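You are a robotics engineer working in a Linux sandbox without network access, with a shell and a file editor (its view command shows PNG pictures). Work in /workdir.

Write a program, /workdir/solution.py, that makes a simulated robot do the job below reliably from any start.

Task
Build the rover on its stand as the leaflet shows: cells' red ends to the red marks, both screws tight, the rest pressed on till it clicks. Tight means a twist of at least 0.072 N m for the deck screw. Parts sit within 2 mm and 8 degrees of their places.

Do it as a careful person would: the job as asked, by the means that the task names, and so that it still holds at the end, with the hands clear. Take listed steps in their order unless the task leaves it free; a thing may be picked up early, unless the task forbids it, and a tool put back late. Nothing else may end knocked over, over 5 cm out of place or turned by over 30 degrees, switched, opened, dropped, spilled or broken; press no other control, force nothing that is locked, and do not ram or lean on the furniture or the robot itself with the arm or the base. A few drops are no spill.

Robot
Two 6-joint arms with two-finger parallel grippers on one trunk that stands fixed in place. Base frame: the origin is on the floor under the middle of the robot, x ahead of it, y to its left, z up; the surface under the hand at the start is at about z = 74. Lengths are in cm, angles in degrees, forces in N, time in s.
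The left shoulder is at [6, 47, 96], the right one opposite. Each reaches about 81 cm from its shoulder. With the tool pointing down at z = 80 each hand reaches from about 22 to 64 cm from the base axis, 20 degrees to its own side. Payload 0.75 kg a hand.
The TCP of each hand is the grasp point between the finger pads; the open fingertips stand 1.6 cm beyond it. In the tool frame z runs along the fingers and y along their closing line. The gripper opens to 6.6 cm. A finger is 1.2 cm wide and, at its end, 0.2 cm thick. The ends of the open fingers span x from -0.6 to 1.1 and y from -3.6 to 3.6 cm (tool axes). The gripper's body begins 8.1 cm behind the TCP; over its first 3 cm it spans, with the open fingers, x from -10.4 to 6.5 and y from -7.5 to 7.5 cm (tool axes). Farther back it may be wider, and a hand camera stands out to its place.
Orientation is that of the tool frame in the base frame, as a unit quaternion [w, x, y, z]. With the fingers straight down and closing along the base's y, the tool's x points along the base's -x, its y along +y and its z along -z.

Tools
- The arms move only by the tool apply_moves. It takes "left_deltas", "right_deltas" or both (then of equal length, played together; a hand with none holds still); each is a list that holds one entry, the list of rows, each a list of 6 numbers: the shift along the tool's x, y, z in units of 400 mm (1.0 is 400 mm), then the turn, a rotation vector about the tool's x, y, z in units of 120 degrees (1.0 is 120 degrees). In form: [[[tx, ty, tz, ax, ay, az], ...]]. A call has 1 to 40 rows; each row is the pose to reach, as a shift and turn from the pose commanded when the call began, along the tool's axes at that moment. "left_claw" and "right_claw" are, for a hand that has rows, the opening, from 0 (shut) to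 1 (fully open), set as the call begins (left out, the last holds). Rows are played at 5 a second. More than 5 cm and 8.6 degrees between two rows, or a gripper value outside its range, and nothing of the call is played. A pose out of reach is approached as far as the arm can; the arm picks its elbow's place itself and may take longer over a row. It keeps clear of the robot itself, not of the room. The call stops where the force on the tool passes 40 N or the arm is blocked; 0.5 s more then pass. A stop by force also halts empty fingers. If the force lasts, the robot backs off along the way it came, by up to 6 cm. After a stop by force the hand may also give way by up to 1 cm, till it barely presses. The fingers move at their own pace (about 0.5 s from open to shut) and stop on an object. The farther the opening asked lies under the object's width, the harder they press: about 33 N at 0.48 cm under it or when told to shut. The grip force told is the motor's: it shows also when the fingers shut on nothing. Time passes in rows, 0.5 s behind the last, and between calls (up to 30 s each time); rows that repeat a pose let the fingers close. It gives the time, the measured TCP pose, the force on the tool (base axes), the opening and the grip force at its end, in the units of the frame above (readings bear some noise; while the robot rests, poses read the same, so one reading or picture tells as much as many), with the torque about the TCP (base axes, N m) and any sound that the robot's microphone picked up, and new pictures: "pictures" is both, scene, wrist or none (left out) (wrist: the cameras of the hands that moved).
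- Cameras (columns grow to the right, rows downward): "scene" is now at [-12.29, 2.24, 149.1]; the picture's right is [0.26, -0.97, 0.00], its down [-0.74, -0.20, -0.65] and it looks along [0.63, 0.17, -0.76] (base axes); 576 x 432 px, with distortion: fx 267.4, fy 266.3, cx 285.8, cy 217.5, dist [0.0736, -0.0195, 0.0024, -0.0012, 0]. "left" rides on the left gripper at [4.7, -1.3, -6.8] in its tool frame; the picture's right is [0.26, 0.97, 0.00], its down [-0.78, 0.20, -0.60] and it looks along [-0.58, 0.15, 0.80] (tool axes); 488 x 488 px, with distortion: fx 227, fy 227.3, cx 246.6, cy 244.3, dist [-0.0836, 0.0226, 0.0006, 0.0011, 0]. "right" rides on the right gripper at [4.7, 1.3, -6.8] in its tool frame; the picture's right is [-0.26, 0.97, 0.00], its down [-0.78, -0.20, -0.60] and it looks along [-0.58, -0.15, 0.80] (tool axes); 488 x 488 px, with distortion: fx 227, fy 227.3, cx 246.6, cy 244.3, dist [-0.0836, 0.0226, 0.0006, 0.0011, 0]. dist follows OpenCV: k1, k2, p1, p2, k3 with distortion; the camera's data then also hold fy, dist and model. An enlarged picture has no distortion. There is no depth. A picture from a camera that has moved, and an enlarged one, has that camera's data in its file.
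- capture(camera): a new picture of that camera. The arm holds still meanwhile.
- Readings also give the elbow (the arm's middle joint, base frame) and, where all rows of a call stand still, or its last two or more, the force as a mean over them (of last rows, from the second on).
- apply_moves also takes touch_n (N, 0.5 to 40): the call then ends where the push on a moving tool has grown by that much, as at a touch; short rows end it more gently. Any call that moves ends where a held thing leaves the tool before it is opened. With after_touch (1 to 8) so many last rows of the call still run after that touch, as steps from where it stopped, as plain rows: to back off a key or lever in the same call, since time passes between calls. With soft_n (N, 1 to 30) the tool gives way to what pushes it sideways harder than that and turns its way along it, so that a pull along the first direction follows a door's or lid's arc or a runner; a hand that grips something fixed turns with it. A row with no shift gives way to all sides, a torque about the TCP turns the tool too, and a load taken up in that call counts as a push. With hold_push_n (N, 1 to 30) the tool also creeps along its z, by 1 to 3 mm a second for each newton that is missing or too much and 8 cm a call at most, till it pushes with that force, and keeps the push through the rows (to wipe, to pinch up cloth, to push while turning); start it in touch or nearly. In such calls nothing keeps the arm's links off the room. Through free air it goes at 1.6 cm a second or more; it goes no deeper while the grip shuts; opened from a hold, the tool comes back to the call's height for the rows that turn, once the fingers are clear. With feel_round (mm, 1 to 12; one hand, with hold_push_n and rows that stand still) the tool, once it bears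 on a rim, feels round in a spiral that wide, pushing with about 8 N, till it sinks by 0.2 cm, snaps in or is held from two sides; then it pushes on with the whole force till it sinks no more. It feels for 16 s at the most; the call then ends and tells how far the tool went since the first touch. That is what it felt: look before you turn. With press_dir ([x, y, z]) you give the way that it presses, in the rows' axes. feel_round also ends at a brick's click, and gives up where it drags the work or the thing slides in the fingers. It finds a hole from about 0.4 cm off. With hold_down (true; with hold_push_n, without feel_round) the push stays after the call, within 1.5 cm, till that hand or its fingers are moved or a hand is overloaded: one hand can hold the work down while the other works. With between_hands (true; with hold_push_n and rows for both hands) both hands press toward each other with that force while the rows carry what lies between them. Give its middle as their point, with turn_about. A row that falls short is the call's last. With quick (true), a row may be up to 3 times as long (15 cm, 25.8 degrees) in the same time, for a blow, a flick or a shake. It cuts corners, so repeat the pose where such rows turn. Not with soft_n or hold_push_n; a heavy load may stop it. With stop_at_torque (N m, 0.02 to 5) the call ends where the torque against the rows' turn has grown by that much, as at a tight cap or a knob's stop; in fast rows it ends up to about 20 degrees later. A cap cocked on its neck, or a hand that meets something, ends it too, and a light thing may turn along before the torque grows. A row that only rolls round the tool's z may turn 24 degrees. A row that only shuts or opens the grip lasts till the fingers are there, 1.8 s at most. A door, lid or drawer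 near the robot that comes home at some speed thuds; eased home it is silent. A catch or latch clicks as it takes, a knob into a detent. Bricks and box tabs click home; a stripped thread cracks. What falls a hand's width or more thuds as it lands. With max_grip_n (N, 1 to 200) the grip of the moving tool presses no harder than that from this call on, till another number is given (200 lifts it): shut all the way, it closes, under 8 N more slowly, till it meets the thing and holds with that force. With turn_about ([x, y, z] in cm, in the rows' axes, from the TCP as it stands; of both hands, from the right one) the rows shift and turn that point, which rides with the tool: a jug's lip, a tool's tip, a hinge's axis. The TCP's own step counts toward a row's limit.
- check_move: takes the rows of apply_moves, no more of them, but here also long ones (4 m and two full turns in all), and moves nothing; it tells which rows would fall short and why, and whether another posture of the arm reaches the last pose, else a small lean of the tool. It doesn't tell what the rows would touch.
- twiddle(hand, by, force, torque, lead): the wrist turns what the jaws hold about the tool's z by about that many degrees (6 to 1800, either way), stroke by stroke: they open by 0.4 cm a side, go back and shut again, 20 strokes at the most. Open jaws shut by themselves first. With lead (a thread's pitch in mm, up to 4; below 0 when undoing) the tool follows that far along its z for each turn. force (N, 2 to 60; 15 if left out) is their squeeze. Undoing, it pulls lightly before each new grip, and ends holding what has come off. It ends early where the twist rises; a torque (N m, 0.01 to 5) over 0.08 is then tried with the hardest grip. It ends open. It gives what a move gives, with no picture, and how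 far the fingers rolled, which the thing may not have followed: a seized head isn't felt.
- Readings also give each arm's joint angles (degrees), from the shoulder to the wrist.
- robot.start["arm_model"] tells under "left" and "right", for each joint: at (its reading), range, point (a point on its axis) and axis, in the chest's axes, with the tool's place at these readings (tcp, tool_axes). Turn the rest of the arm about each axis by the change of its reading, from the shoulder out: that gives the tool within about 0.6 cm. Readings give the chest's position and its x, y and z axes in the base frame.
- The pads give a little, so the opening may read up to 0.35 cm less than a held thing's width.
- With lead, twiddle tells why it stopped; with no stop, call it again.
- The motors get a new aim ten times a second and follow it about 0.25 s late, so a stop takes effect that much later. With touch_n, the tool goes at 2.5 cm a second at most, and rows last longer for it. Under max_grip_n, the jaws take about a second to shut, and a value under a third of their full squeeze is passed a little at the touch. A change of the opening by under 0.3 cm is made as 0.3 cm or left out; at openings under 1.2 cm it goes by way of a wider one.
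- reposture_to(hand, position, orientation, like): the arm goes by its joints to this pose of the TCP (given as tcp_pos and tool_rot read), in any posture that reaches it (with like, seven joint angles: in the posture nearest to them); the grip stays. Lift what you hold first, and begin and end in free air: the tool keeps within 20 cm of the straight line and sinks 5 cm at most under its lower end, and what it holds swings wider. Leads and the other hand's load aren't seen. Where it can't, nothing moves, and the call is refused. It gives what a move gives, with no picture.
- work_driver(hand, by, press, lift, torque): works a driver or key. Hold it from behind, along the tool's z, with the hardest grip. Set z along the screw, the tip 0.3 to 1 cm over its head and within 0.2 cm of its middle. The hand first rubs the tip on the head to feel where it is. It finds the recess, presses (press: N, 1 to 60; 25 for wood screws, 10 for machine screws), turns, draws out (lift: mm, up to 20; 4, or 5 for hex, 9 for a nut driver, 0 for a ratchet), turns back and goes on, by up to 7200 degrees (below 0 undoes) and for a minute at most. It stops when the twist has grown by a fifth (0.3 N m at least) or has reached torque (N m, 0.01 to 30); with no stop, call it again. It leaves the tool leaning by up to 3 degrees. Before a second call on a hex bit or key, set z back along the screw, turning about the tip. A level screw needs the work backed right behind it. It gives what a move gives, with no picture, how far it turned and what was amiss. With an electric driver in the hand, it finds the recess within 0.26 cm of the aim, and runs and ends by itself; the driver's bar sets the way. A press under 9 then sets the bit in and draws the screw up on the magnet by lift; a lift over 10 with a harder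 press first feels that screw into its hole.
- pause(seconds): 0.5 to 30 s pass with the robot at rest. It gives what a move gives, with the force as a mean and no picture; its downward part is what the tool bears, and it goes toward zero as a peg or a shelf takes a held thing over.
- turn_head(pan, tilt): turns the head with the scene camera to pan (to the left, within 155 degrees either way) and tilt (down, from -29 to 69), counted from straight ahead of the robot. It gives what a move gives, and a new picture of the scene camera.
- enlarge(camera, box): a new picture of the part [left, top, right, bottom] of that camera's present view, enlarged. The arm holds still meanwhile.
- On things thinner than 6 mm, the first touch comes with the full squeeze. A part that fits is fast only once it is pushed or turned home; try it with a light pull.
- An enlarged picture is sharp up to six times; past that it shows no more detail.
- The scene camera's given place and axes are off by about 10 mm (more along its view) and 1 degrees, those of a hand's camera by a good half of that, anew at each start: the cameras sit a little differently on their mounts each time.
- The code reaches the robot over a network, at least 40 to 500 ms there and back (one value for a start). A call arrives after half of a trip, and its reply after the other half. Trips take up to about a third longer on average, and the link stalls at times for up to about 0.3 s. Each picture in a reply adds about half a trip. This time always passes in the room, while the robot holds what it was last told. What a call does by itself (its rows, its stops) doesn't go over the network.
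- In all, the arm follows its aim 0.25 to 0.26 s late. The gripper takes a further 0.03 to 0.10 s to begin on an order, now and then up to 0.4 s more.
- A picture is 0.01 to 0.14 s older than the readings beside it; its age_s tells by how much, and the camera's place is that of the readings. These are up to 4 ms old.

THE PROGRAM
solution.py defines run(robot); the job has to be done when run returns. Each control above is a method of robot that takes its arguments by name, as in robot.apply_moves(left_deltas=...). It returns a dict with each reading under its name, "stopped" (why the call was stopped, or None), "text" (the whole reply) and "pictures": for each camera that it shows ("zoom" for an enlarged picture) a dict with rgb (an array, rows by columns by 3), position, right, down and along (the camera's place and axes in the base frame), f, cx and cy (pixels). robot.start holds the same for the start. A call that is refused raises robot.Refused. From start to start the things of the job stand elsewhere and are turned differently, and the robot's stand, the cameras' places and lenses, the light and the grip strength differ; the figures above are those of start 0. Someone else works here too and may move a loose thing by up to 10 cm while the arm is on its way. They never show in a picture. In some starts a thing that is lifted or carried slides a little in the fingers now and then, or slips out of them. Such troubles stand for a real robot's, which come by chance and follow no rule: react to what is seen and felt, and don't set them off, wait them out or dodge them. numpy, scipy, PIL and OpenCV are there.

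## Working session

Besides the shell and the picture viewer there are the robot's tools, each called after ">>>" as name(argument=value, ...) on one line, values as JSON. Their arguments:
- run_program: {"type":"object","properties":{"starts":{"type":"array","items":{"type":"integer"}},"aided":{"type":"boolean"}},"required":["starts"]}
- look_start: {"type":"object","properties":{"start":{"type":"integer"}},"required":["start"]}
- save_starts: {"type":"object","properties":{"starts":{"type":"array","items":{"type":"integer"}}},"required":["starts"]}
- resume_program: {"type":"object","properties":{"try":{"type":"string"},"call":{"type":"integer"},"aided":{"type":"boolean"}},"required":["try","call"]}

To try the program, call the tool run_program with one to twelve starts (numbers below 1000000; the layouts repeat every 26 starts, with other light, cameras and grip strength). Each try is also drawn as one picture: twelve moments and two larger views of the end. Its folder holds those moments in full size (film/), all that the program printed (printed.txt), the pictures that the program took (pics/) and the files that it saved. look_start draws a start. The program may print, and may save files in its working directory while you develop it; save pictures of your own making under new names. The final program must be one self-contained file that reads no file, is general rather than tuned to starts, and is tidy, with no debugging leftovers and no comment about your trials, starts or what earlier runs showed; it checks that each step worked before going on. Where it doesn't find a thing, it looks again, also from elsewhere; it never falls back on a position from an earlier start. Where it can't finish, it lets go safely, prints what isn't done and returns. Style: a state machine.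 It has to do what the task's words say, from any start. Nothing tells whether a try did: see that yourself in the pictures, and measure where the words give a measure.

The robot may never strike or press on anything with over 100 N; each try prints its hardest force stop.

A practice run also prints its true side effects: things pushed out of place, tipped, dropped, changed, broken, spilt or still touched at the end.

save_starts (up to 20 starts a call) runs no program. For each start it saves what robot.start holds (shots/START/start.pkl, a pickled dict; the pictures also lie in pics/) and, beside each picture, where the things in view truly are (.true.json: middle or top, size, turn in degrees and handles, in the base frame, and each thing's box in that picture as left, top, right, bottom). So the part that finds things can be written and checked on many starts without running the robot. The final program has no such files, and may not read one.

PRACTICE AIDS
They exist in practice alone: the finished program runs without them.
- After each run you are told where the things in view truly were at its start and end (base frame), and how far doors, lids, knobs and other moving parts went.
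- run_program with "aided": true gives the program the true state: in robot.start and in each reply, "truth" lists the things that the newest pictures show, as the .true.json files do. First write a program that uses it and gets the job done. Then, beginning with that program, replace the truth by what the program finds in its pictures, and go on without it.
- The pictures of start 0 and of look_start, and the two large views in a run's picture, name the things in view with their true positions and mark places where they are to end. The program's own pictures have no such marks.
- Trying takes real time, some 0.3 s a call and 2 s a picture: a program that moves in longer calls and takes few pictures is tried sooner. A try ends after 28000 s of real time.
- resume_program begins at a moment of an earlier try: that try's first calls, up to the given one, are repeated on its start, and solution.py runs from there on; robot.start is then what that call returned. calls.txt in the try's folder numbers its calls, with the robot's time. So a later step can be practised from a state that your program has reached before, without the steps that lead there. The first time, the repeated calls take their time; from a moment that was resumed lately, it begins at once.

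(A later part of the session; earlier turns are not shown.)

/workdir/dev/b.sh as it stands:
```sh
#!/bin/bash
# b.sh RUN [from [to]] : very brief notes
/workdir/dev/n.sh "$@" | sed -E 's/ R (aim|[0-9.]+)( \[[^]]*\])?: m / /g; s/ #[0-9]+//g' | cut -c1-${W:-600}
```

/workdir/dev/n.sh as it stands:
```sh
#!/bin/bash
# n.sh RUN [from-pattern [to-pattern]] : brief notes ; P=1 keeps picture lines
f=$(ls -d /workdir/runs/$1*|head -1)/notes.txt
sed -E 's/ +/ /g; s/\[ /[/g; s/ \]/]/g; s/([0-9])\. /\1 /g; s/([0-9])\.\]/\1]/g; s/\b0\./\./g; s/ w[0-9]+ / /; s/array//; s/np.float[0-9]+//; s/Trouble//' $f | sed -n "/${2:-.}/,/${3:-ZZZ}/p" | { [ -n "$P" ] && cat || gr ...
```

```bash
cd /workdir && cat src/g_plan.py
```

```text
# ---------------------------------------------------------------- planning how to handle a part

class Seat:
    """Where a part belongs on the rover, and how it gets there: along a way, of which the stroke lies in the fit.

    A part whose fit leaves no room for the fingers is let go a short drop over it."""

    def __init__(self, kind, t, stroke, spots, way=-EZ, lean=(0, 0, 0), drop=0.0):
        self.kind, self.pose, self.stroke, self.way, self.thrust = kind, t, stroke, way, way + lean
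        self.goal, self.spots = shift(*-drop * way) @ t, np.array(spots, float)  # spots to press, in the part's frame
        self.clicks = kind not in ("motor", "cell", "deck", "screw")
        self.tips_rover = kind in ("motor", "clip", "bumper", "deck", "screw", "antenna", "wheel")
        self.burden = self.thrust * (19 if self.clicks else 8)  # N


SEATS = [Seat("motor", shift(3.6, 3.975, 1.125), 0.8, [(0, 0.2, 1.125)]),
         Seat("motor", shift(-3.6, 3.975, 1.125) @ spin(0, 180, 0), 0.8, [(0, 0.2, -1.125)]),
         *[Seat("clip", shift(3.6 * side, 2.2, 0), 2.3, [(0, 0, 2.7)], lean=(0, -0.1, 0)) for side in (1, -1)],
         Seat("cell", shift(0, -1.0, 0.925) @ spin(0, 0, 180), 0.4, [(0, 0, 0.925)], drop=0.45),
         Seat("cell", shift(0, -4.1, 0.925), 0.4, [(0, 0, 0.925)], drop=0.45),
         Seat("bumper", shift(0, -6.4, 0), 0.95, [(0, -0.6, 0.6), (4.2, 0, 1.25), (-4.2, 0, 1.25)], lean=(0, 0.15, 0)),
         Seat("deck", shift(0, 0, DECK_TOP), 0.85, [(0, 0.5, 0)]),
         *[Seat("screw", shift(x, y, DECK_TOP + SCREW_RISE), 0.8, [(0, 0, 0.41)]) for x, y in SCREW_HOLES],
         Seat("controller", shift(0, 0.89, DECK_TOP), 0.6, [(0, 0, 1.17)], lean=(0, -0.05, 0)),
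         Seat("shield", shift(0, 0.6, DECK_TOP + 1.0), 0.6, [(0, 0, 1.8)], lean=(0, -0.05, 0)),
         Seat("sonar", shift(0, -4.89, DECK_TOP), 0.7, [(0, 0.13, 3.12)], lean=(0, 0.15, 0)),
         Seat("antenna", shift(0, 5.08, DECK_TOP), 0.8, [(0, 0, 6.0)]),
         Seat("red dome", shift(2, -3.1, DECK_TOP), 0.7, [(0, 0, 2.0)]),
         Seat("green dome", shift(-2, -3.1, DECK_TOP), 0.7, [(0, 0, 2.0)]),
         *[Seat("wheel", spin(0, 90 - 90 * side, 0) @ shift(5.55, 5.95, 1.125 * side), 1.1, [(1.88, 0, 0)], -side * EX,
                (0, 0, -0.08)) for side in (1, -1)]]

# Spots of parts, in their frames, on which a hand can hold the rover down.
HOLDS = {"chassis": [(x, y, 0) for x in (-4.35, 4.35) for y in (-3.7, -2.5, -0.8, 0.3)] + [(-2, -3.9, 0), (2, -3.9, 0)],
         "deck": [(x, y, 0) for x in (-0.7, 0.7) for y in (-3.8, -2.5, 0.2)], "shield": [(0, -0.35, 1.8)]}

# For each kind: the middle of a grip, the line on which the fingers close, the width there, and how poor a grip it is.
DOME_GRIPS = [((0, 0, 1.1), EX, 1.3, 0), ((0, 0, 1.0), EZ, 2.0, 1.5)]
GRIPS = {
    "motor": [((0, y, z), EX, 1.87, abs(y - 0.1)) for y in (0.1, 0.8, -1.6) for z in (0.35, -0.35)]
    + [((0, 0.1, 0), EZ, 2.25, 0.5)],
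    "clip": [((0, 0, 1.9), EX, 3.4, 0), ((0, 0, 2.45), EY, 1.2, 0.3)] + [((x, 0, 1.35), EZ, 2.7, 1.5) for x in (-1.5, 1.5)],
    "cell": [((x, 0, 0), EY, 1.85, 0.5 * abs(x)) for x in (0, -1, 1, -2.2, 2.2)],
    "bumper": [((x, -1.27, 0.9), EY, 0.625, 0.4 * abs(x)) for x in (0, -0.4, 0.4, -2.4, 2.4)]
    + [((x, -0.44, 0.7), EY, 2.28, 2.5) for x in (-4.2, 4.2)] + [((x, 0.1, 0.7), EX, 1.4, 3) for x in (-4.2, 4.2)],
    "deck": [((0, y, -0.3), EX, 5.79, 0.5 * abs(y - 0.3)) for y in (0.3, -1.2, 1.8, -3.5, 4.1)],
    "screw": [((0, 0, 0.2), EX, 0.9, 0), ((0, 0, -0.43), EZ, 1.68, 2.5)],
    "controller": [((0, y, 0.65), EX, 3.8, 0.6 * abs(y)) for y in (0, -1.5, 1.5)] + [((0, 0, 0.65), EY, 5.6, 0.7)],
    "shield": [((0, 0, 0.75), EX, 3.4, 0), ((0, 0, 1.1), EY, 3.52, 0.3)],
    "sonar": [((0, 0, 0.6), EX, 2.78, 0), ((0, 0.13, 1.9), EX, 4.5, 0.4), ((0, 0.13, 1.56), EZ, 3.12, 1.5)],
    "red dome": DOME_GRIPS, "green dome": DOME_GRIPS,
    "antenna": [((0, 0, 1.1), EX, 1.57, 0), ((0, 0, 2.7), EX, 0.55, 3)],
    "wheel": [((0.93, 0, 0), EY, 5.2, 0), ((0.94, 0, 1.3), EX, 1.88, 1.0)]}
BITES = ((0, 0.25, 0), (0, 0.55, 0.2), (0, 0.02, 0.8), (0.25, 0.2, 0.5), (-0.25, 0.2, 0.5))  # sideways, deep, how poor
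SIGHT = unit((-4.4, 0, 8.5))  # from a hand's camera to its fingertips, in their frame
PICK_SLACK, RELEASE_SLACK, HELD_GIVE, APPROACH = 1.1, 0.5, 0.12, 4.0
RELAY_COST, AWKWARD, STRAY_FORCE = 5.0, 9.0, 3.5
DRIVER_WIDTH, DRIVER_LIFT, DRIVER_WEIGHT = 4.2, 7.5, 3.0


def symmetries(kind):
    if kind in ROUND:
        return np.array([spin(*ROUND[kind] * angle) for angle in range(0, 360, 15)])
    return np.array([spin(0, 0, angle) for angle in ((0, 180) if kind in ("clip", "shield") else (0,))])


class Grasps:
    """Ways to hold a kind of part, as poses of the fingertips in the part's frame.

    Each has a width, a cost, and a depth by which the fingers may seem to cut into other things."""

    def __init__(self, kind, poses, widths, costs, gives):
        self.kind, self.poses, self.widths, self.costs, self.gives = kind, poses, widths, costs, gives

    def around(self, t):
        """The poses (symmetry, grasp) of the fingertips on a part at a pose."""
        return t @ symmetries(self.kind)[:, None] @ self.poses

    def with_that_of(self, arm):
        return Grasps(self.kind, np.vstack([self.poses, inv(arm.held())[None]]), np.r_[self.widths, arm.opening + 0.1],
                      np.r_[self.costs, 0], np.r_[self.gives, HELD_GIVE])

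    def likeness(self, grasp):
        """How alike each of the grasps is to another, from 0 to 1."""
        apart = np.linalg.norm(self.poses[:, :3, 3] - grasp[:3, 3], axis=1)
        return np.exp(-apart - 3 * np.linalg.norm(self.poses[:, :3, 2] - grasp[:3, 2], axis=1))


@functools.cache
def grasps_of(kind):
    found = []
    for middle, across, width, poor in GRIPS[kind]:
        base = pose(np.c_[np.roll(across, -1), across, np.roll(across, 1)], middle)
        for flip, angle, (side, deep, worse) in itertools.product((0, 180), range(0, 360, 10), BITES):
            found.append((base @ spin(0, angle, 0) @ spin(0, 0, flip) @ shift(side, 0, deep), width, poor + worse, 0.03))
    columns = [np.array(column) for column in zip(*found)]
    if kind in ("screw", "antenna"):  # seen along their axes, these don't show how they sit
        columns[2] += 3 * ramp((abs(columns[0][:, 2, :3] @ SIGHT) - 0.7) / 0.25)
    keep = gaps([Thing(kind, np.eye(4))], *hand_spheres(columns[0], columns[1] + 0.1)).min(1) > -0.03
    return Grasps(kind, *[column[keep] for column in columns])


def way_in(tips):
    """The way on which fingertips come down to their poses: half along the fingers, half from above."""
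    return APPROACH * unit(tips[..., :3, 2] - EZ)


def backed(tips, way):
    out = tips.copy()
    out[..., :3, 3] -= way
    return out


def over_table(tips, opening):
    """How high the lowest corner of the fingertips is over the table."""
    return tips[..., 2, 3] - 0.5 * abs(tips[..., 2, 0]) - (opening / 2 + 0.15) * abs(tips[..., 2, 1]) - TABLE_TOP


def shortfall(room, wanted, weight):
    return np.where(room < 0, np.inf, weight * ramp(1 - room / wanted) ** 2)


def hand_costs(arm, tips, openings, things, lead_in, gives=0.03, slack=0.0):
    """How awkward it is for an arm to work at poses (..., 4, 4) of its fingertips; infinite where it can't.

    The hand comes and goes on its usual way, and also on a lead-in, with the fingers closer by the slack."""
    shape, tips = tips.shape[:-2], tips.reshape(-1, 4, 4)
    openings, gives = (np.broadcast_to(values, shape).ravel() for values in (openings, gives))
    costs = np.full(len(tips), np.inf)
    lowest = over_table(tips, openings) + gives
    body = (tips[:, 2, :3] @ HAND_SPHERES[:, :3].T - HAND_SPHERES[:, 3]).min(1) + tips[:, 2, 3] - TABLE_TOP
    live = np.nonzero((lowest > 0) & (body > 0))[0]
    ways = [way_in(tips[live]), np.broadcast_to(lead_in, (len(live), 3))]
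    joints = arm.solve(np.array([tips[live]] + [backed(tips[live], way) for way in ways]))
    found = (shortfall(joint_margin(joints).min(0), 12, 3) + shortfall(lowest[live], 0.2, 1.5)
             + shortfall(body[live] - 0.4, 1.7, 4) + 0.6 * (1 + tips[live, 2, 2])
             + 4 * ramp((0.8 - tips[live, 2, :3] @ unit(arm.mount[:3, 3])) / 0.5) ** 2)
    if things:
        some = np.nonzero(found < np.inf)[0]
        room = np.inf
        for way, closer in zip(ways, (0, slack)):
            centres, radii = arm.spheres(joints[0, some], openings[live[some]] - closer, False)
            for share in (0, 0.2, 0.5, 1):
                room = np.minimum(room, gaps(things, centres - way[some, None] * share, radii))
        found[some] += (shortfall(room[:, radii == 0].min(1) + gives[live[some]], 0.4, 5)
                        + shortfall(room[:, radii > 0].min(1) - 0.2, 1.9, 7))
    costs[live] = found
    return costs.reshape(shape)


def easiest(arms, tips, openings, penalties, things, lead_in=-2.5 * EZ):
    """Of many poses of the fingertips the least awkward one for any of some arms, as cost, arm and index."""
    best, (openings, penalties) = (np.inf, None, None), np.broadcast_arrays(openings, penalties, tips[:, 0, 0])[:2]
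    for arm in arms:
        costs = hand_costs(arm, tips, openings, (), lead_in) + penalties
        for some in np.array_split(np.argsort(costs), len(costs) // 300 + 1):
            if costs[some[0]] >= best[0]:
                break
            found = hand_costs(arm, tips[some], openings[some], things, lead_in) + penalties[some]
            if found.min() < best[0]:
                best = found.min(), arm, some[found.argmin()]
    return best


class Options:
    """For each arm and grasp, the cheapest of some variants of a pose of the fingertips.

    Obstacles are taken into account only for those that come into question."""

    def __init__(self, bench, tips, openings, penalties, gives, things, lead_in=-2.5 * EZ, slack=0.0):
        self.bench, self.tips, self.things, self.lead_in, self.slack = bench, tips, things, lead_in, slack
        self.openings, self.penalties, self.gives = (np.broadcast_to(values, tips.shape[:2]) for values in (
            np.minimum(openings, FULL_OPENING), penalties, gives))
        self.all = np.array([hand_costs(arm, tips, self.openings, (), lead_in, gives) for arm in bench.arms]) + penalties
        self.costs, self.checked, self.extra = self.all.min(1), np.zeros(self.all.shape, bool), np.zeros(self.all.shape)

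    def check(self, side, grasp, rest):
        """Whether the best variant of a grasp was checked already; if not, the most promising options now are."""
        if self.checked[side, self.all[side, :, grasp].argmin(), grasp]:
            return True
        promise = np.where(self.checked[side], np.inf, self.all[side] + rest)
        promise[self.all[side, :, grasp].argmin(), grasp] = -1
        order = np.argsort(promise.ravel())[:60]
        some = np.unravel_index(order[promise.ravel()[order] < np.inf], promise.shape)
        self.all[side][some] = self.penalties[some] + self.extra[side][some] + hand_costs(
            self.bench.arms[side], self.tips[some], self.openings[some], self.things, self.lead_in, self.gives[some],
            self.slack)
        self.checked[side][some], self.costs = True, self.all.min(1)
        return False

    def disfavour(self, side, tips, cost):
        """Gives an extra cost to the options with an arm's fingertips near a pose. False if they had it already."""
        alike = np.linalg.norm((self.tips - tips)[..., :3, :] * [1, 1, 1, 0.3], axis=(2, 3)) < 0.6
        more = np.maximum(cost * alike - self.extra[side], 0)
        self.extra[side] += more
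        self.all[side] += more
        self.costs = self.all.min(1)
        return more.any()

    def chosen(self, side, grasp):
        variant = self.all[side, :, grasp].argmin()
        return self.tips[variant, grasp], self.openings[variant, grasp]


def pick_options(bench, part, grasps, shunned, things):
    """The grasps on a lying part, also askew: it then turns into line as the fingers close."""
    straight = grasps.around(part.pose)
    tips, askew = [], np.repeat([0, -12, 12, -24, 24], len(straight))[:, None]
    for angle in askew[::len(straight), 0]:
        tips.append(straight.copy())
        tips[-1][..., :3, :3] = turn(0, 0, angle) @ straight[..., :3, :3]
    tips = np.concatenate(tips)
    penalties = grasps.costs + abs(askew) / 6 + 8 * tips[..., 2, 1] ** 2 + 2 * sum(map(grasps.likeness, shunned))
    return Options(bench, tips, grasps.widths + PICK_SLACK + abs(askew) * (0.02 + 0.008 * grasps.widths), penalties,
                   grasps.gives, things)


def pick_cost(bench, part, things):
    """How awkward it is to get any proper grasp on a part among things."""
    options = pick_options(bench, part, grasps_of(part.kind), (), things)
    while options.costs.min() < np.inf and not options.check(*np.unravel_index(options.costs.argmin(), options.costs.shape), 0):
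        pass
    return options.costs.min()


def holding_options(bench, arm, grasps):
    """The one option of an arm that holds a part already, by the last of the grasps."""
    options = Options(bench, grasps.around(arm.tips() @ arm.held())[:1], arm.opening, np.inf, 0, ())
    options.checked[:], options.costs[bench.arms.index(arm), -1] = True, 0
    return options


def free_places(bench, part, count):
    """Places on the table that are well clear of everything else, spread out and near to the arms."""
    places = np.array(list(itertools.product(np.arange(24, 56.0), np.arange(-50, 51.0), [TABLE_TOP + 0.6])))
    places = places[bench.inside(places) > 0.5 * part.shape.radius - 2]
    room = gaps(bench.things([part]), places, most=7.0)
    chosen = []
    while len(chosen) < count and len(places):
        best = (room - 0.05 * places[:, 0] - 0.03 * abs(places[:, 1])).argmax()
        chosen.append(places[best] - 0.6 * EZ)
        apart = np.linalg.norm(places - places[best], axis=1) > 8
        places, room = places[apart], room[apart]
    return chosen


class Plan:
    """The next move with a part: to its seat if one grasp will do for that, else to a place on the table."""

    def __init__(self, bench, part, seat, relays, shunned):
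        self.part, self.cost, grasps = part, np.inf, grasps_of(part.kind)
        holder = next((arm for arm in bench.arms if arm.load is part), None)
        grasps = grasps.with_that_of(holder) if holder else grasps
        self.picks = (holding_options(bench, holder, grasps) if holder
                      else pick_options(bench, part, grasps, shunned, bench.things()))
        penalties = 2 * grasps.costs + 4 * sum(map(grasps.likeness, shunned))
        self.stops = [Options(bench, grasps.around(bench.rover @ seat.goal), grasps.widths + RELEASE_SLACK, penalties,
                              grasps.gives, bench.things([part]), bench.rover[:3, :3] @ seat.way * (seat.stroke + 1.5),
                              RELEASE_SLACK)]
        if relays:
            self.add_stops(bench, grasps)
        for _ in range(300):
            moves = self.cheapest()
            if not moves or (all([options.check(side, grasp, rest) for options, side, grasp, rest in moves])
                             and self.leaves_room(bench, seat, *moves[-1][1:3])):
                break
        else:
            return
        if moves:
            (_, side, grasp, rest), (stop, *_) = moves[:2]
            self.arm, self.cost = bench.arms[side], self.picks.costs[side, grasp] + rest[grasp]
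            self.grasp, self.width = grasps.poses[grasp], grasps.widths[grasp]
            tips, self.opening = self.picks.chosen(side, grasp)
            self.pick = inv(part.pose) @ tips
            self.goal, self.direct = stop.chosen(side, grasp)[0] @ inv(self.grasp), stop is self.stops[0]

    def leaves_room(self, bench, seat, side, grasp):
        """Whether a way of fitting the part stands; one that keeps the other hand from holding the rover gets dearer."""
        stop, (tips, opening) = self.stops[0], self.stops[0].chosen(side, grasp)
        if not seat.tips_rover:
            return True
        hold, _ = holding_pose(bench, bench.arms[side], [backed(tips, stop.lead_in), tips], opening,
                               apply(bench.rover @ seat.pose, seat.spots[0]), seat.burden)
        return hold is not None or not stop.disfavour(side, tips, 14 if seat.clicks else 7)

    def add_stops(self, bench, grasps):
        kind, others = self.part.kind, bench.things([self.part])
        for place in free_places(bench, self.part, 9):
            for rest, risk in TABLE_RESTS[kind]:
                for t in yawed(kind, [rest], place, 20):
                    room = gaps(others, apply(t, SHAPES[kind].hull)).min()
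                    if room > 1:
                        tips = grasps.around(t)
                        tips = tips if upright(kind, t) or kind not in ROUND else tips[::12]
                        self.stops.append(Options(bench, tips, grasps.widths + PICK_SLACK,
                                                  grasps.costs + risk + (3 - room) / 4, grasps.gives, others))

    def cheapest(self):
        """The cheapest chain of pickings and settings down, each as options, arm, grasp and the cost of the rest."""
        costs = np.array([stop.costs for stop in self.stops])
        onward = [np.r_[0, np.full(len(costs) - 1, np.inf)]]
        for _ in range(2 if len(costs) > 1 else 0):
            carried = (costs + onward[-1][:, None, None]).min(0)
            onward.append(np.r_[0, RELAY_COST + (costs[1:] + carried).min((1, 2))])
        moves, source = [], self.picks
        for later in onward[::-1]:
            options = costs + later[:, None, None]
            total = source.costs + options.min(0)
            if total.min() == np.inf:
                return None
            side, grasp = np.unravel_index(total.argmin(), total.shape)
            stop = self.stops[options[:, side, grasp].argmin()]
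            moves += [(source, side, grasp, options.min(0)[side]), (stop, side, grasp, source.costs[side])]
            if stop is self.stops[0]:
                return moves
            source = stop


class Shift:
    """A plan to pinch a part anyhow and put it down at a free place, where it is easier to get at."""

    def __init__(self, bench, part, holder=None):
        self.part, self.width, self.direct = part, None, False
        if holder:
            self.cost, self.arm, tips, self.opening = 0, holder, holder.tips(), holder.opening + PICK_SLACK
            part.pose = tips @ holder.held()
        else:
            self.cost, self.arm, tips, self.opening = self.pinch(bench, part, bench.things())
        places, others = free_places(bench, part, 9), bench.things([part])
        if self.cost == np.inf or not places:
            self.cost = np.inf
            return
        self.pick = self.grasp = inv(part.pose) @ tips
        to_plumb = Rotation.align_vectors([-EZ], [tips[:3, 2]])[0].as_rotvec(degrees=True)
        for share in (0, 0.33, 0.67, 1):
            tipped = spin(*share * to_plumb) @ part.pose
            points = apply(tipped, part.shape.hull)
            foot = np.r_[points.mean(0)[:2], min(points[:, 2].min(), over_table(tipped @ self.grasp, self.opening) + TABLE_TOP)]
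            goals = np.array([shift(*place) @ spin(0, 0, yaw) @ shift(*-foot) @ tipped
                              for place in places for yaw in range(0, 360, 10)])
            room = np.array([gaps(others, apply(t, part.shape.hull)).min() for t in goals])
            cost, _, best = easiest([self.arm], goals @ self.grasp, self.opening, shortfall(room - 0.5, 2.5, 4), others)
            if cost < np.inf:
                self.goal = goals[best]
                return
        self.cost = np.inf

    @staticmethod
    def pinch(bench, part, things):
        """The least awkward of many pinches on the middles of a part's pieces, as cost, arm, pose and opening."""
        random, sizes = bench.random, np.diff(part.shape.bounds, axis=1)[:, 0]
        middles = np.vstack([(part.shape.bounds.mean(1) + share * sizes * np.eye(3)[sizes.argmax(1)])[sizes.min(1) > 0.3]
                             for share in (0, 0, -0.25, 0.25)])
        low, high = np.array([(-180, 115, -35, -0.3, 0.1, 1.3), (360, 180, 35, 0.3, 0.4, FULL_OPENING)])

        def poses(choices):
            """Each choice holds three angles, two depths of the bite, the opening, a half turn and a piece."""
            tips = np.tile(np.eye(4), (len(choices), 1, 1))
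            tips[:, :3, :3] = Rotation.from_euler("ZYZ", choices[:, :3] + choices[:, 6:7] * EZ, degrees=True).as_matrix()
            tips[:, :3, 3] = apply(part.pose, choices[:, 7:]) + (tips[:, :3, [0, 2]] @ choices[:, 3:5, None])[..., 0]
            return tips

        def best_of(arm, choices):
            tips = poses(choices)
            across = abs(tips[:, :3, 1] @ part.pose[:3, :3])
            if part.kind in ROUND:
                across = np.c_[across @ ROUND[part.kind], np.linalg.norm(across * (1 - ROUND[part.kind]), axis=1)]
            penalties = (8 * (1 - across.max(1)) + 8 * tips[:, 2, 1] ** 2 + 0.15 * choices[:, 5] + 3 * (0.4 - choices[:, 4])
                         + 0.3 * np.linalg.norm(choices[:, 7:] - part.shape.centre, axis=1))
            cost, _, best = easiest([arm], tips, choices[:, 5], penalties, things)
            return cost, choices[best or 0]

        def drawn_by_lot(count):
            return np.c_[random.uniform(low, high, (count, 6)), random.choice((0, 180), count), random.choice(middles, count)]

        found = []
        for arm in bench.arms:
            choices = drawn_by_lot(30000)
            margins = joint_margin(arm.solve(poses(choices)))
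            angles = random.choice(choices[margins >= min(-4, np.quantile(margins, 0.98)), :3], len(choices))
            cost, choice = best_of(arm, np.c_[angles, choices[:, 3:]])
            for scale in (1, 0.6, 0.3, 0.15) * int(cost < np.inf):
                choices = np.tile(choice, (1500, 1))
                choices[1:, :6] += scale * random.normal(0, (12, 6, 10, 0.15, 0.1, 0.5), (1499, 6))
                choices[:, :6] = np.clip(choices[:, :6], low, high)
                cost, choice = best_of(arm, choices)
            found.append((cost, arm, poses(choice[None])[0], choice[5]))
        return min(found, key=lambda option: option[0])


def shift_plan(bench, part):
    """The best plan to shift a part, or, if that makes it much easier, first one that is in the way."""
    plan = Shift(bench, part)
    for other in sorted(bench.loose, key=lambda other: norm(other.centre - part.centre)):
        if plan.cost > AWKWARD and other is not part and norm(other.centre - part.centre) < 20 and other.shifts < 2:
            if Shift.pinch(bench, part, bench.things([other]))[0] + 3 < plan.cost:
                first = Shift(bench, other)
                if first.cost < plan.cost:
                    return first
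    return plan


def best_plan(bench, parts, seat, shunned=()):
    """The best plan for any of some like parts; grasps like the shunned ones are avoided."""
    best = min((Plan(bench, part, seat, False, shunned) for part in parts), key=lambda plan: plan.cost)
    if best.cost > RELAY_COST + 3:
        best = min([best] + [Plan(bench, part, seat, True, shunned) for part in parts], key=lambda plan: plan.cost)
    for part in parts:
        if best.cost == np.inf:
            holder = next((arm for arm in bench.arms if arm.load is part), None)
            best = Shift(bench, part, holder) if holder else shift_plan(bench, part)
    if best.cost == np.inf:
        raise Trouble(f"there is no way to bring the {seat.kind} to its place")
    return best


def pressing_pose(arms, points, penalties, way, things):
    """The easiest pose of shut fingertips that press along a way on one of some points, as cost, arm, pose and point."""
    angles = np.array(list(itertools.product(range(0, 360, 20), (0, 14, 28, 40, 50, 60), range(0, 360, 30))))
    tips = np.tile(np.eye(4), (len(angles), 1, 1))
    tips[:, :3, :3] = (Rotation.align_vectors([way], [EZ])[0] * Rotation.from_euler("ZYZ", angles, degrees=True)).as_matrix()
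    tips[:, :3, 3] = -np.clip(3 * tips[:, :3, 0] @ way, -0.5, 0.5)[:, None] * tips[:, :3, 0]
    awkward = angles[:, 1] ** 2 / 900 + 3 * abs(tips[:, :3, 1] @ way)
    placed = np.concatenate([shift(*point) @ tips for point in points])
    cost, arm, best = easiest(arms, backed(placed, 0.45 * way), 0, np.add.outer(penalties, awkward).ravel(), things, 2 * way)
    return (cost, arm, placed[best], best // len(tips)) if arm else (cost, None, None, None)


def holding_spots(bench):
    return np.array([apply(thing.pose, spot) for thing in bench.fitted for spot in HOLDS.get(thing.kind, ())])


def holding_pose(bench, arm, poses, opening, place, force):
    """Where and how hard the other hand holds the rover down while an arm goes through some poses and presses at a place.

    The force, in the rover's frame, may stray; it must not tip the rover over any edge of what the stand bears."""
    spots, place = holding_spots(bench), apply(inv(bench.rover), place)
    outward, reach = BORNE[:, :2], BORNE[:, 2]
    forces = force + STRAY_FORCE * np.vstack([normals(force), -normals(force)])
    moments = ((place[2] + 0.3) * forces[:, :2] @ outward.T - forces[:, 2:] * (outward @ place[:2] - reach)).max(0)
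    needed = np.maximum(moments / (reach - apply(inv(bench.rover), spots)[:, :2] @ outward.T), 0).max(1)
    things = bench.things() + [thing for tips in poses + [backed(poses[-1], way_in(poses[-1]))]
                               for thing in obstacles(arm, arm.solve(tips), opening)]
    _, helper, tips, best = pressing_pose([arm.partner], spots, needed / 3, -EZ, things)
    return (tips, np.clip(needed[best] + 5, 10, 22)) if helper else (None, 0)


def poking_pose(bench, seat, spot):
    """The arm and the pose with which to press on a spot of a part, best so that the other hand can hold the rover."""
    found = []
    for arm in bench.arms:
        cost, able, tips, _ = pressing_pose([arm], [spot], [0], bench.rover[:3, :3] @ seat.way, bench.things())
        if able:
            unheld = seat.tips_rover and holding_pose(bench, arm, [tips], 0, spot, seat.burden)[0] is None
            found.append((cost + 14 * unheld, arm, tips))
    return min(found, key=lambda option: option[0], default=(0, None, None))[1:]


def driving_pose(bench, arm, grasp, head):
    """The easiest pose of the driver with its bit on a screw's head, and its cost."""
    poses = np.array([shift(*head) @ spin(0, 0, yaw) for yaw in range(0, 360, 5)])
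    cost, _, best = easiest([arm], poses @ grasp, DRIVER_WIDTH, 0, bench.things([bench.driver]))
    return poses[best or 0], cost


def driver_grasp(bench, heads):
    """An arm and a grasp on the driver's side with which it gets to the screws, and from which its camera sees the bit."""
    found = []
    for arm, yaw, tilt, height, bite in itertools.product(bench.arms, range(0, 360, 90), range(40, 95, 10), (13.3, 15.3),
                                                          (0.9, 1.5)):
        grasp = shift(0, 0, height) @ spin(0, 0, yaw) @ spin(0, 180 - tilt, 0) @ spin(0, 0, 180) @ shift(0, 0, bite)
        eye = apply(grasp, arm.mount[:3, 3])
        cost = hand_costs(arm, (bench.driver.pose @ grasp)[None], FULL_OPENING, bench.things(), -DRIVER_LIFT * EZ)[0]
        cost += 8 * ramp((0.26 - abs(eye[:2]).max() / eye[2]) / 0.08) + (1.5 - bite)
        for head in heads:
            cost += driving_pose(bench, arm, grasp, head)[1] if cost < np.inf else 0
        found.append((cost, arm, grasp))
    cost, arm, grasp = min(found, key=lambda option: option[0])
    if cost == np.inf:
        raise Trouble("there is no way to bring the driver to the screws")
    return arm, grasp
```

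```bash
cd /workdir && for r in 041_start0 041_start1 041_start2; do echo "== $r"; W=700 dev/b.sh $r | grep 'screw\|deck' | sed -E 's/; > [0-9]+ heard: / /g'; done | cut -c1-700
```

```text
== 041_start0
pick t834 deck right cost 8.2 direct False deck tilt 10>10 w5.79 at [42 -10 76];CK374;
pick t881 deck left cost .0 deck tilt 10>10 w5.79 at [29 -0 75];insert t913 deck; hold 10 [4.03 -3.65 .38] 50; [-6 -4 105] .3; [1 0 36] .1; [0 -2 2] .2; check False ((.84), ([-.01, -.03, .05, .07, .04, .03]));CK411;
pick t971 screw right cost 6.9 screw tilt 41>40 w0.9 at [21 -3 74]; touch .07; off [.06 .05 .03];insert t1014 screw; hold 12 [.56 -.22 4.23] 28; [-7 -8 117] .2; [3 1 72] .3; [12 -3 92] .3; [-13 4 44] .3; [-2 7 3] .5; check False ((.78), ([-.06, .04, -.11, -.57, -.27, .88]));CK459;
pick t1086 screw right cost 7.2 screw tilt 11>70 w0.9 at [27 -8 74]; touch -.0; off [.03 .06 .07]; !! ("the screw can't be made out in the fingers"); !! ("the screw can't be made out in the fingers");CK486;
pick t1147 screw right cost 14.7 direct False screw tilt 10>15 w0.9 at [24 -9 74]; touch -.02; off [-.17 -.07 .31]; touch -.0; off [-.04 -.02 .3];CK512;
pick t1206 screw right cost 14.7 direct False screw tilt 10>15 w0.9 at [24 -0 74]; touch -.03; off [-.02 -.07 .32];CK531;
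pick t1254 screw right cost 7.2 screw tilt 11>70 w0.9 at [33 -9 74]; touch .04; off [-.04 -.07 .04];insert t1287 screw; hold 17 [-.22 -3.87 4.12] 14; [2 0 137] .3; [-4 -3 25] .1; [-1 -4 -10] .2; check False None; !! ('the screw is not in its place');CK569;
pick t1348 screw left cost 2.4 screw tilt 19>20 w0.9 at [43 12 81];insert t1372 screw; !! ('the rover sits askew on its stand');reseat t1376 screw; drag [-.03 -.12 -.04] [-.99 .14 0] [.4 -3.57 4.32]; drag [-.08 -.15 -.1] [-.99 .14 0] [.4 -3.57 4.32];CK605;
pick t1426 screw left cost 1.0 screw tilt 20>20 w0.9 at [24 0 75]; touch -.05; off [-.06 .06 1.11];CK626;
pick t1466 screw left cost 1.0 screw tilt 20>20 w0.9 at [24 -0 75]; touch -.03; off [.1 .04 1.1];CK644;
pick t1503 screw left cost 1.0 screw tilt 20>20 w0.9 at [24 -9 75]; touch -.03; off [-.05 .09 1.1];CK661;
pick t1535 screw left cost 1.0 screw tilt 20>20 w0.9 at [24 -0 75]; touch -.01; off [.01 .06 1.09];CK681;
pick t1574 screw left cost 1.0 screw tilt 20>20 w0.9 at [24 -0 75]; touch -.02; off [-.03 .14 1.09];CK701;
pick t1610 screw left cost 1.0 screw tilt 20>20 w0.9 at [24 -0 75]; touch -.02; off [.12 -.13 1.09]; touch -.0; off [.01 .06 1.08];CK725;
pick t1655 screw left cost 1.0 screw tilt 20>20 w0.9 at [24 0 75]; touch -.0; off [.04 -.02 1.08];CK744;
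pick t1689 screw left cost 1.0 screw tilt 20>20 w0.9 at [24 0 75]; touch .0; off [.04 -.01 1.08];CK761;
pick t1721 screw left cost 1.0 screw tilt 20>20 w0.9 at [24 -0 75]; touch -.0; off [.09 -.05 1.08];CK780;
pick t1760 screw left cost 1.0 screw tilt 20>20 w0.9 at [32 -1 75]; touch .04; off [-.04 .16 1.05];CK799;
pick t1794 screw left cost 1.0 screw tilt 20>20 w0.9 at [32 -1 75]; touch -.0; off [-.01 .1 1.08];CK817;
pick t1827 screw left cost 1.0 screw tilt 20>20 w0.9 at [32 -1 75]; touch -.01; off [-.03 .1 1.09];CK838;
pick t1871 screw left cost 1.0 screw tilt 20>20 w0.9 at [24 -0 75]; touch -.0; off [-0 .05 1.09]; !! ("the grip on the screw is .45 cm wide, which doesn't fit");CK855;
pick t1903 screw right cost 6.7 screw tilt 41>40 w0.9 at [25 -0 74]; touch .05; off [-.09 -.08 .02];insert t1950 screw; hold 17 [-.32 -3.73 4.32] 40; [-6 1 107] .3; [-14 12 84] .6; [-2 6 102] .2; [-11 -6 30] .4; [-4 2 -3] .2; check False ((.74), ([-.01, .01, -.03, .1 , -.28, -.22]));CK907;take_driver t2026 controller;CK923;drive t2062 controller; bit 1 [-.11 0 1.12] [.35 .74 .58]; bit 2 [-.12 .06 1.03] [-.66 .45 .6]; hold 14 [-.56 -.16 4.32] 40; [6 3 -32] .2; [8 6 -43] .2; [6 4 -66] .4 click; [-2 0 -92] 1.3 click; [-6 2 -92] 1.4 click; draw .07 [.04 .1 .4] [-3.2 -5.5 -3.2]; drawn 2.2223640473174298 [-.08 -.03 1.94] [.7 .5 -9.4];CK959;drive t2151 controller; bit 1 [-.02 -.02 1.0
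== 041_start1
pick t947 deck right cost .1 deck tilt 17>10 w5.79 at [40 -31 76];insert t978 deck; hold 10 [-4.46 -3.26 .22] 60; [10 1 106] .3; [3 -4 31] .0; [4 2 0] .2; check False ((.84), ([-0 , -0 , -.01, .15, .67, -.08]));CK462;
pick t1034 screw right cost 6.3 screw tilt 11>70 w0.9 at [38 -18 74]; touch .01; off [-.05 -.04 .06];CK484;
pick t1087 screw left cost 7.3 screw tilt 11>80 w0.9 at [32 -8 74]; touch -.04; off [-.1 -.03 .07]; !! ("the screw can't be made out in the fingers"); !! ("the screw can't be made out in the fingers");CK515;
pick t1155 screw left cost 6.1 screw tilt 4>80 w0.9 at [32 3 74]; touch -.0; off [.01 -.03 .2];insert t1180 screw; hold 12 [.7 .2 4] 0; [2 2 110] .4; [2 -1 35] .1; [-1 0 -1] .1; check False ((.05), ([-.1 , -.63, .68, .13, -3.02, .09])); !! ('the screw is not in its place');CK551;
hunt t1230 screw;CK577;
pick t1261 screw right cost 1.6 screw tilt 19>20 w0.9 at [41 -5 81];insert t1287 screw; hold 14 [-4.15 -1.21 .22] 60; [5 0 101] .2; [6 -3 12] .3; [3 -1 -9] .3; check False ((.85), ([.03, .05, -.15, .64, .31, 2.44]));CK608;
pick t1336 screw right cost 11.8 screw tilt 31>50 w0.9 at [58 -11 74]; touch -.01; off [-.13 -.12 .13];insert t1364 screw; hold 17 [-.26 -3.73 4.23] 28; [-7 -5 103] .3; [-12 15 76] .6; [2 1 109] .2; [1 -7 38] .2; [-5 8 8] .5; check False ((.58), ([-.05, .01, -.1 , -.08, .87, 1.95]));CK651;take_driver t1421 controller;CK663;drive t1449 controller; bit 1 [.13 .08 .74] [.19 .85 .5]; bit 2 [.19 .06 .6] [-.23 .81 .54]; hold 17 [-3.97 -.87 .32] 40; [3 1 -36] .2; [2 6 -43] .1; [3 5 -59] .1; [5 7 -86] .1 click; [1 8 -87] .1 click; [1 8 -87] .1 click; draw .07 [.03 .04 .02] [6.5 13.1 -13]; draw .13 [.14 .12 1.1] [7.4 18.1 -6.7]; drawn 2.1650495975692676 [.06 -0 1.99] [7.1 15.7 -6.5];CK7
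== 041_start2
pick t188 motor right cost .9 direct False screw tilt 13>13 wNone at [57 -14 74]; touch .13; off [-.05 -.04 .09];CK120;
pick t1758 deck right cost 1.4 deck tilt 40>40 w5.79 at [42 -17 76];insert t1795 deck; hold 10 [-4.35 -.8 0] 60; [-33 13 196] .7; [5 3 71] .8; R stir0.07: m [11 -13 24] .4; [11 -14 20] .4; [12 -13 -2] .7; check False ((.91), ([-0 , -.01, -.05, .05, .28, .08]));CK858;
pick t1859 screw right cost 6.4 screw tilt 11>70 w0.9 at [31 -7 74]; touch .01; off [.08 -.24 .06]; touch .0; off [-.05 .03 .06];insert t1902 screw; hold 12 [-.7 .2 4] 0; [-3 -4 118] .1; [4 7 39] .3; [-14 7 12] .5; check False ((.84), ([.03, .01, -.06, -.56, -.33, .38]));CK906;
pick t1950 screw right cost 8.4 screw tilt 11>70 w0.9 at [35 -34 74]; touch .08; off [-.1 -.11 .04];insert t1994 screw; hold 17 [-.22 -3.89 4.12] 14; [4 1 105] .3; [-1 -6 35] .4; [3 0 -3] .4; check False ((.65), ([-.09, -.01, -.25, 2.32, -11.6 , 1.17])); !! ('the screw is not in its place');CK949;
hunt t2043 screw;CK982;
pick t2094 screw left cost 1.6 screw tilt 19>20 w0.9 at [54 3 81];insert t2112 screw; !! ("the rover can't be made out");CK1001;
pick t2130 screw left cost 1.0 screw tilt 20>20 w0.9 at [31 0 75]; touch .03; off [-.06 .08 1.06];CK1020;
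pick t2166 screw left cost 1.0 screw tilt 20>20 w0.9 at [31 -0 75]; touch .01; off [-.01 .06 1.08];CK1038;
pick t2197 screw left cost 1.0 screw tilt 20>20 w0.9 at [31 0 75]; touch .03; off [-.14 .19 1.06]; touch .01; off [.01 .14 1.08];CK1062;
pick t2237 screw left cost 1.0 screw tilt 20>20 w0.9 at [31 0 75]; touch .01; off [-0 .06 1.08];CK1081;
pick t2269 screw left cost 1.0 screw tilt 20>20 w0.9 at [31 0 75]; touch .02; off [.04 -.18 1.07]; touch .0; off [-.06 .05 1.08];CK1104;
pick t2309 screw left cost 1.0 screw tilt 20>20 w0.9 at [31 0 75]; touch .01; off [-.03 .16 1.07]; touch .0; off [.07 .03 1.08];CK1130;
pick t2355 screw left cost 1.0 screw tilt 20>20 w0.9 at [31 -0 75]; touch .03; off [-.13 .14 1.06];CK1149;
pick t2389 screw left cost 1.0 screw tilt 20>20 w0.9 at [31 -0 75]; touch .01; off [-.03 .07 1.07];CK1171;
pick t2427 screw left cost 1.0 screw tilt 20>20 w0.9 at [31 0 75]; touch .01; off [.02 .1 1.07];CK1190;
pick t2461 screw left cost 1.0 screw tilt 20>20 w0.9 at [31 -0 75]; touch -.0; off [-.09 .18 1.08]; touch .01; off [-.05 .12 1.07];CK1218;
pick t2510 screw left cost 1.0 screw tilt 20>20 w0.9 at [31 -0 75]; touch .02; off [-.02 .05 1.07];CK1239;
pick t2546 screw left cost 1.0 screw tilt 20>20 w0.9 at [31 0 75]; touch .0; off [.08 .11 1.08];CK1256;
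pick t2575 screw left cost 1.0 screw tilt 20>20 w0.9 at [31 0 75]; touch .03; off [-.05 .04 1.06];CK1275;
pick t2608 screw left cost 1.0 screw tilt 20>20 w0.9 at [31 -0 75]; touch -.02; off [.02 -.02 1.1];CK1294;
pick t2641 screw left cost 1.0 screw tilt 20>20 w0.9 at [31 -0 75]; touch .02; off [-.05 .11 1.07];CK1312;
pick t2673 screw left cost 1.0 screw tilt 20>20 w0.9 at [31 0 75]; touch .0; off [-.05 .07 1.08];CK1333;
pick t2710 screw left cost 1.0 screw tilt 20>20 w0.9 at [31 -0 75]; touch -.01; off [-.16 .14 1.08];CK1351;
pick t2742 screw left cost 1.0 screw tilt 20>20 w0.9 at [31 -0 75]; touch -.0; off [.07 .03 1.08];CK1369;
pick t2774 screw left cost 1.0 screw tilt 20>20 w0.9 at [31 0 75]; touch -.0; off [-.11 .06 1.08];CK1387;
pick t2806 screw left cost 1.0 screw tilt 20>20 w0.9 at [31 -0 75]; touch .0; off [-.05 .18 1.08]; touch .01; off [-.15 .34 1.07]; touch .01; off [-.03 .19 1.08];insert t2862 screw; !! ("the rover can't be made out");insert t2867 screw; !! ("the rover can't be made out");CK1435;
pick t2882 screw left cost 1.0 screw tilt 20>20 w0.9 at [31 0 75]; touch .0; off [-.03 .13 1.08];CK1453;
pick t2914 screw left cost 1.0 screw tilt 20>20 w0.9 at [31 -0 75]; touch -.0; off [-.08 -.02 1.08];CK1472;
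pick t2946 screw left cost 1.0 screw tilt 20>20 w0.9 at [31 -0 75]; touch -.0; off [-.01 .13 1.09];CK1493;
pick t2982 screw left cost 1.0 screw tilt 20>20 w0.9 at [31 -0 75]; touch -.0; off [-.15 .16 1.08]; touch -.0; off [.06 .04 1.08];CK1518;
pick t3025 screw right cost 7.4 screw tilt 11>70 w0.9 at [31 1 74]; touch -.06; off [-.04 -.18 .11];insert t3059 screw; hold 17 [-.53 -3.35 4.12] 14; !! ('the rover sits askew on its stand');reseat t3079 screw; drag [-.06 .05 -.04] [-.96 .28 0] [-.51 -3.18 4.17]; drag [-.24 .15 -.05] [-.96 .28 0] [-.51 -3.18 4.17]; !! ('the rover sits askew on its stand');reseat t3110 screw; drag [-.01 .1 -.11] [-.98 .21 0] [-.5 -3.23 4.21]; drag [-.16 .17 -.1] [-.98 .21 0] [-.5 -3.23 4.21]; !! ('the rover sits askew on its stand');reseat t3141 screw; drag [-.11 .05 -.07] [-.98 .21 0] [-.69 -3.77 4.06]; drag [-.25 .05 -.1] [-.98 .21 0] [-.69 -3.77 4.06];insert t3170 screw; hold 17 [-.22 -3.89 4.12] 14; [3 -8
```

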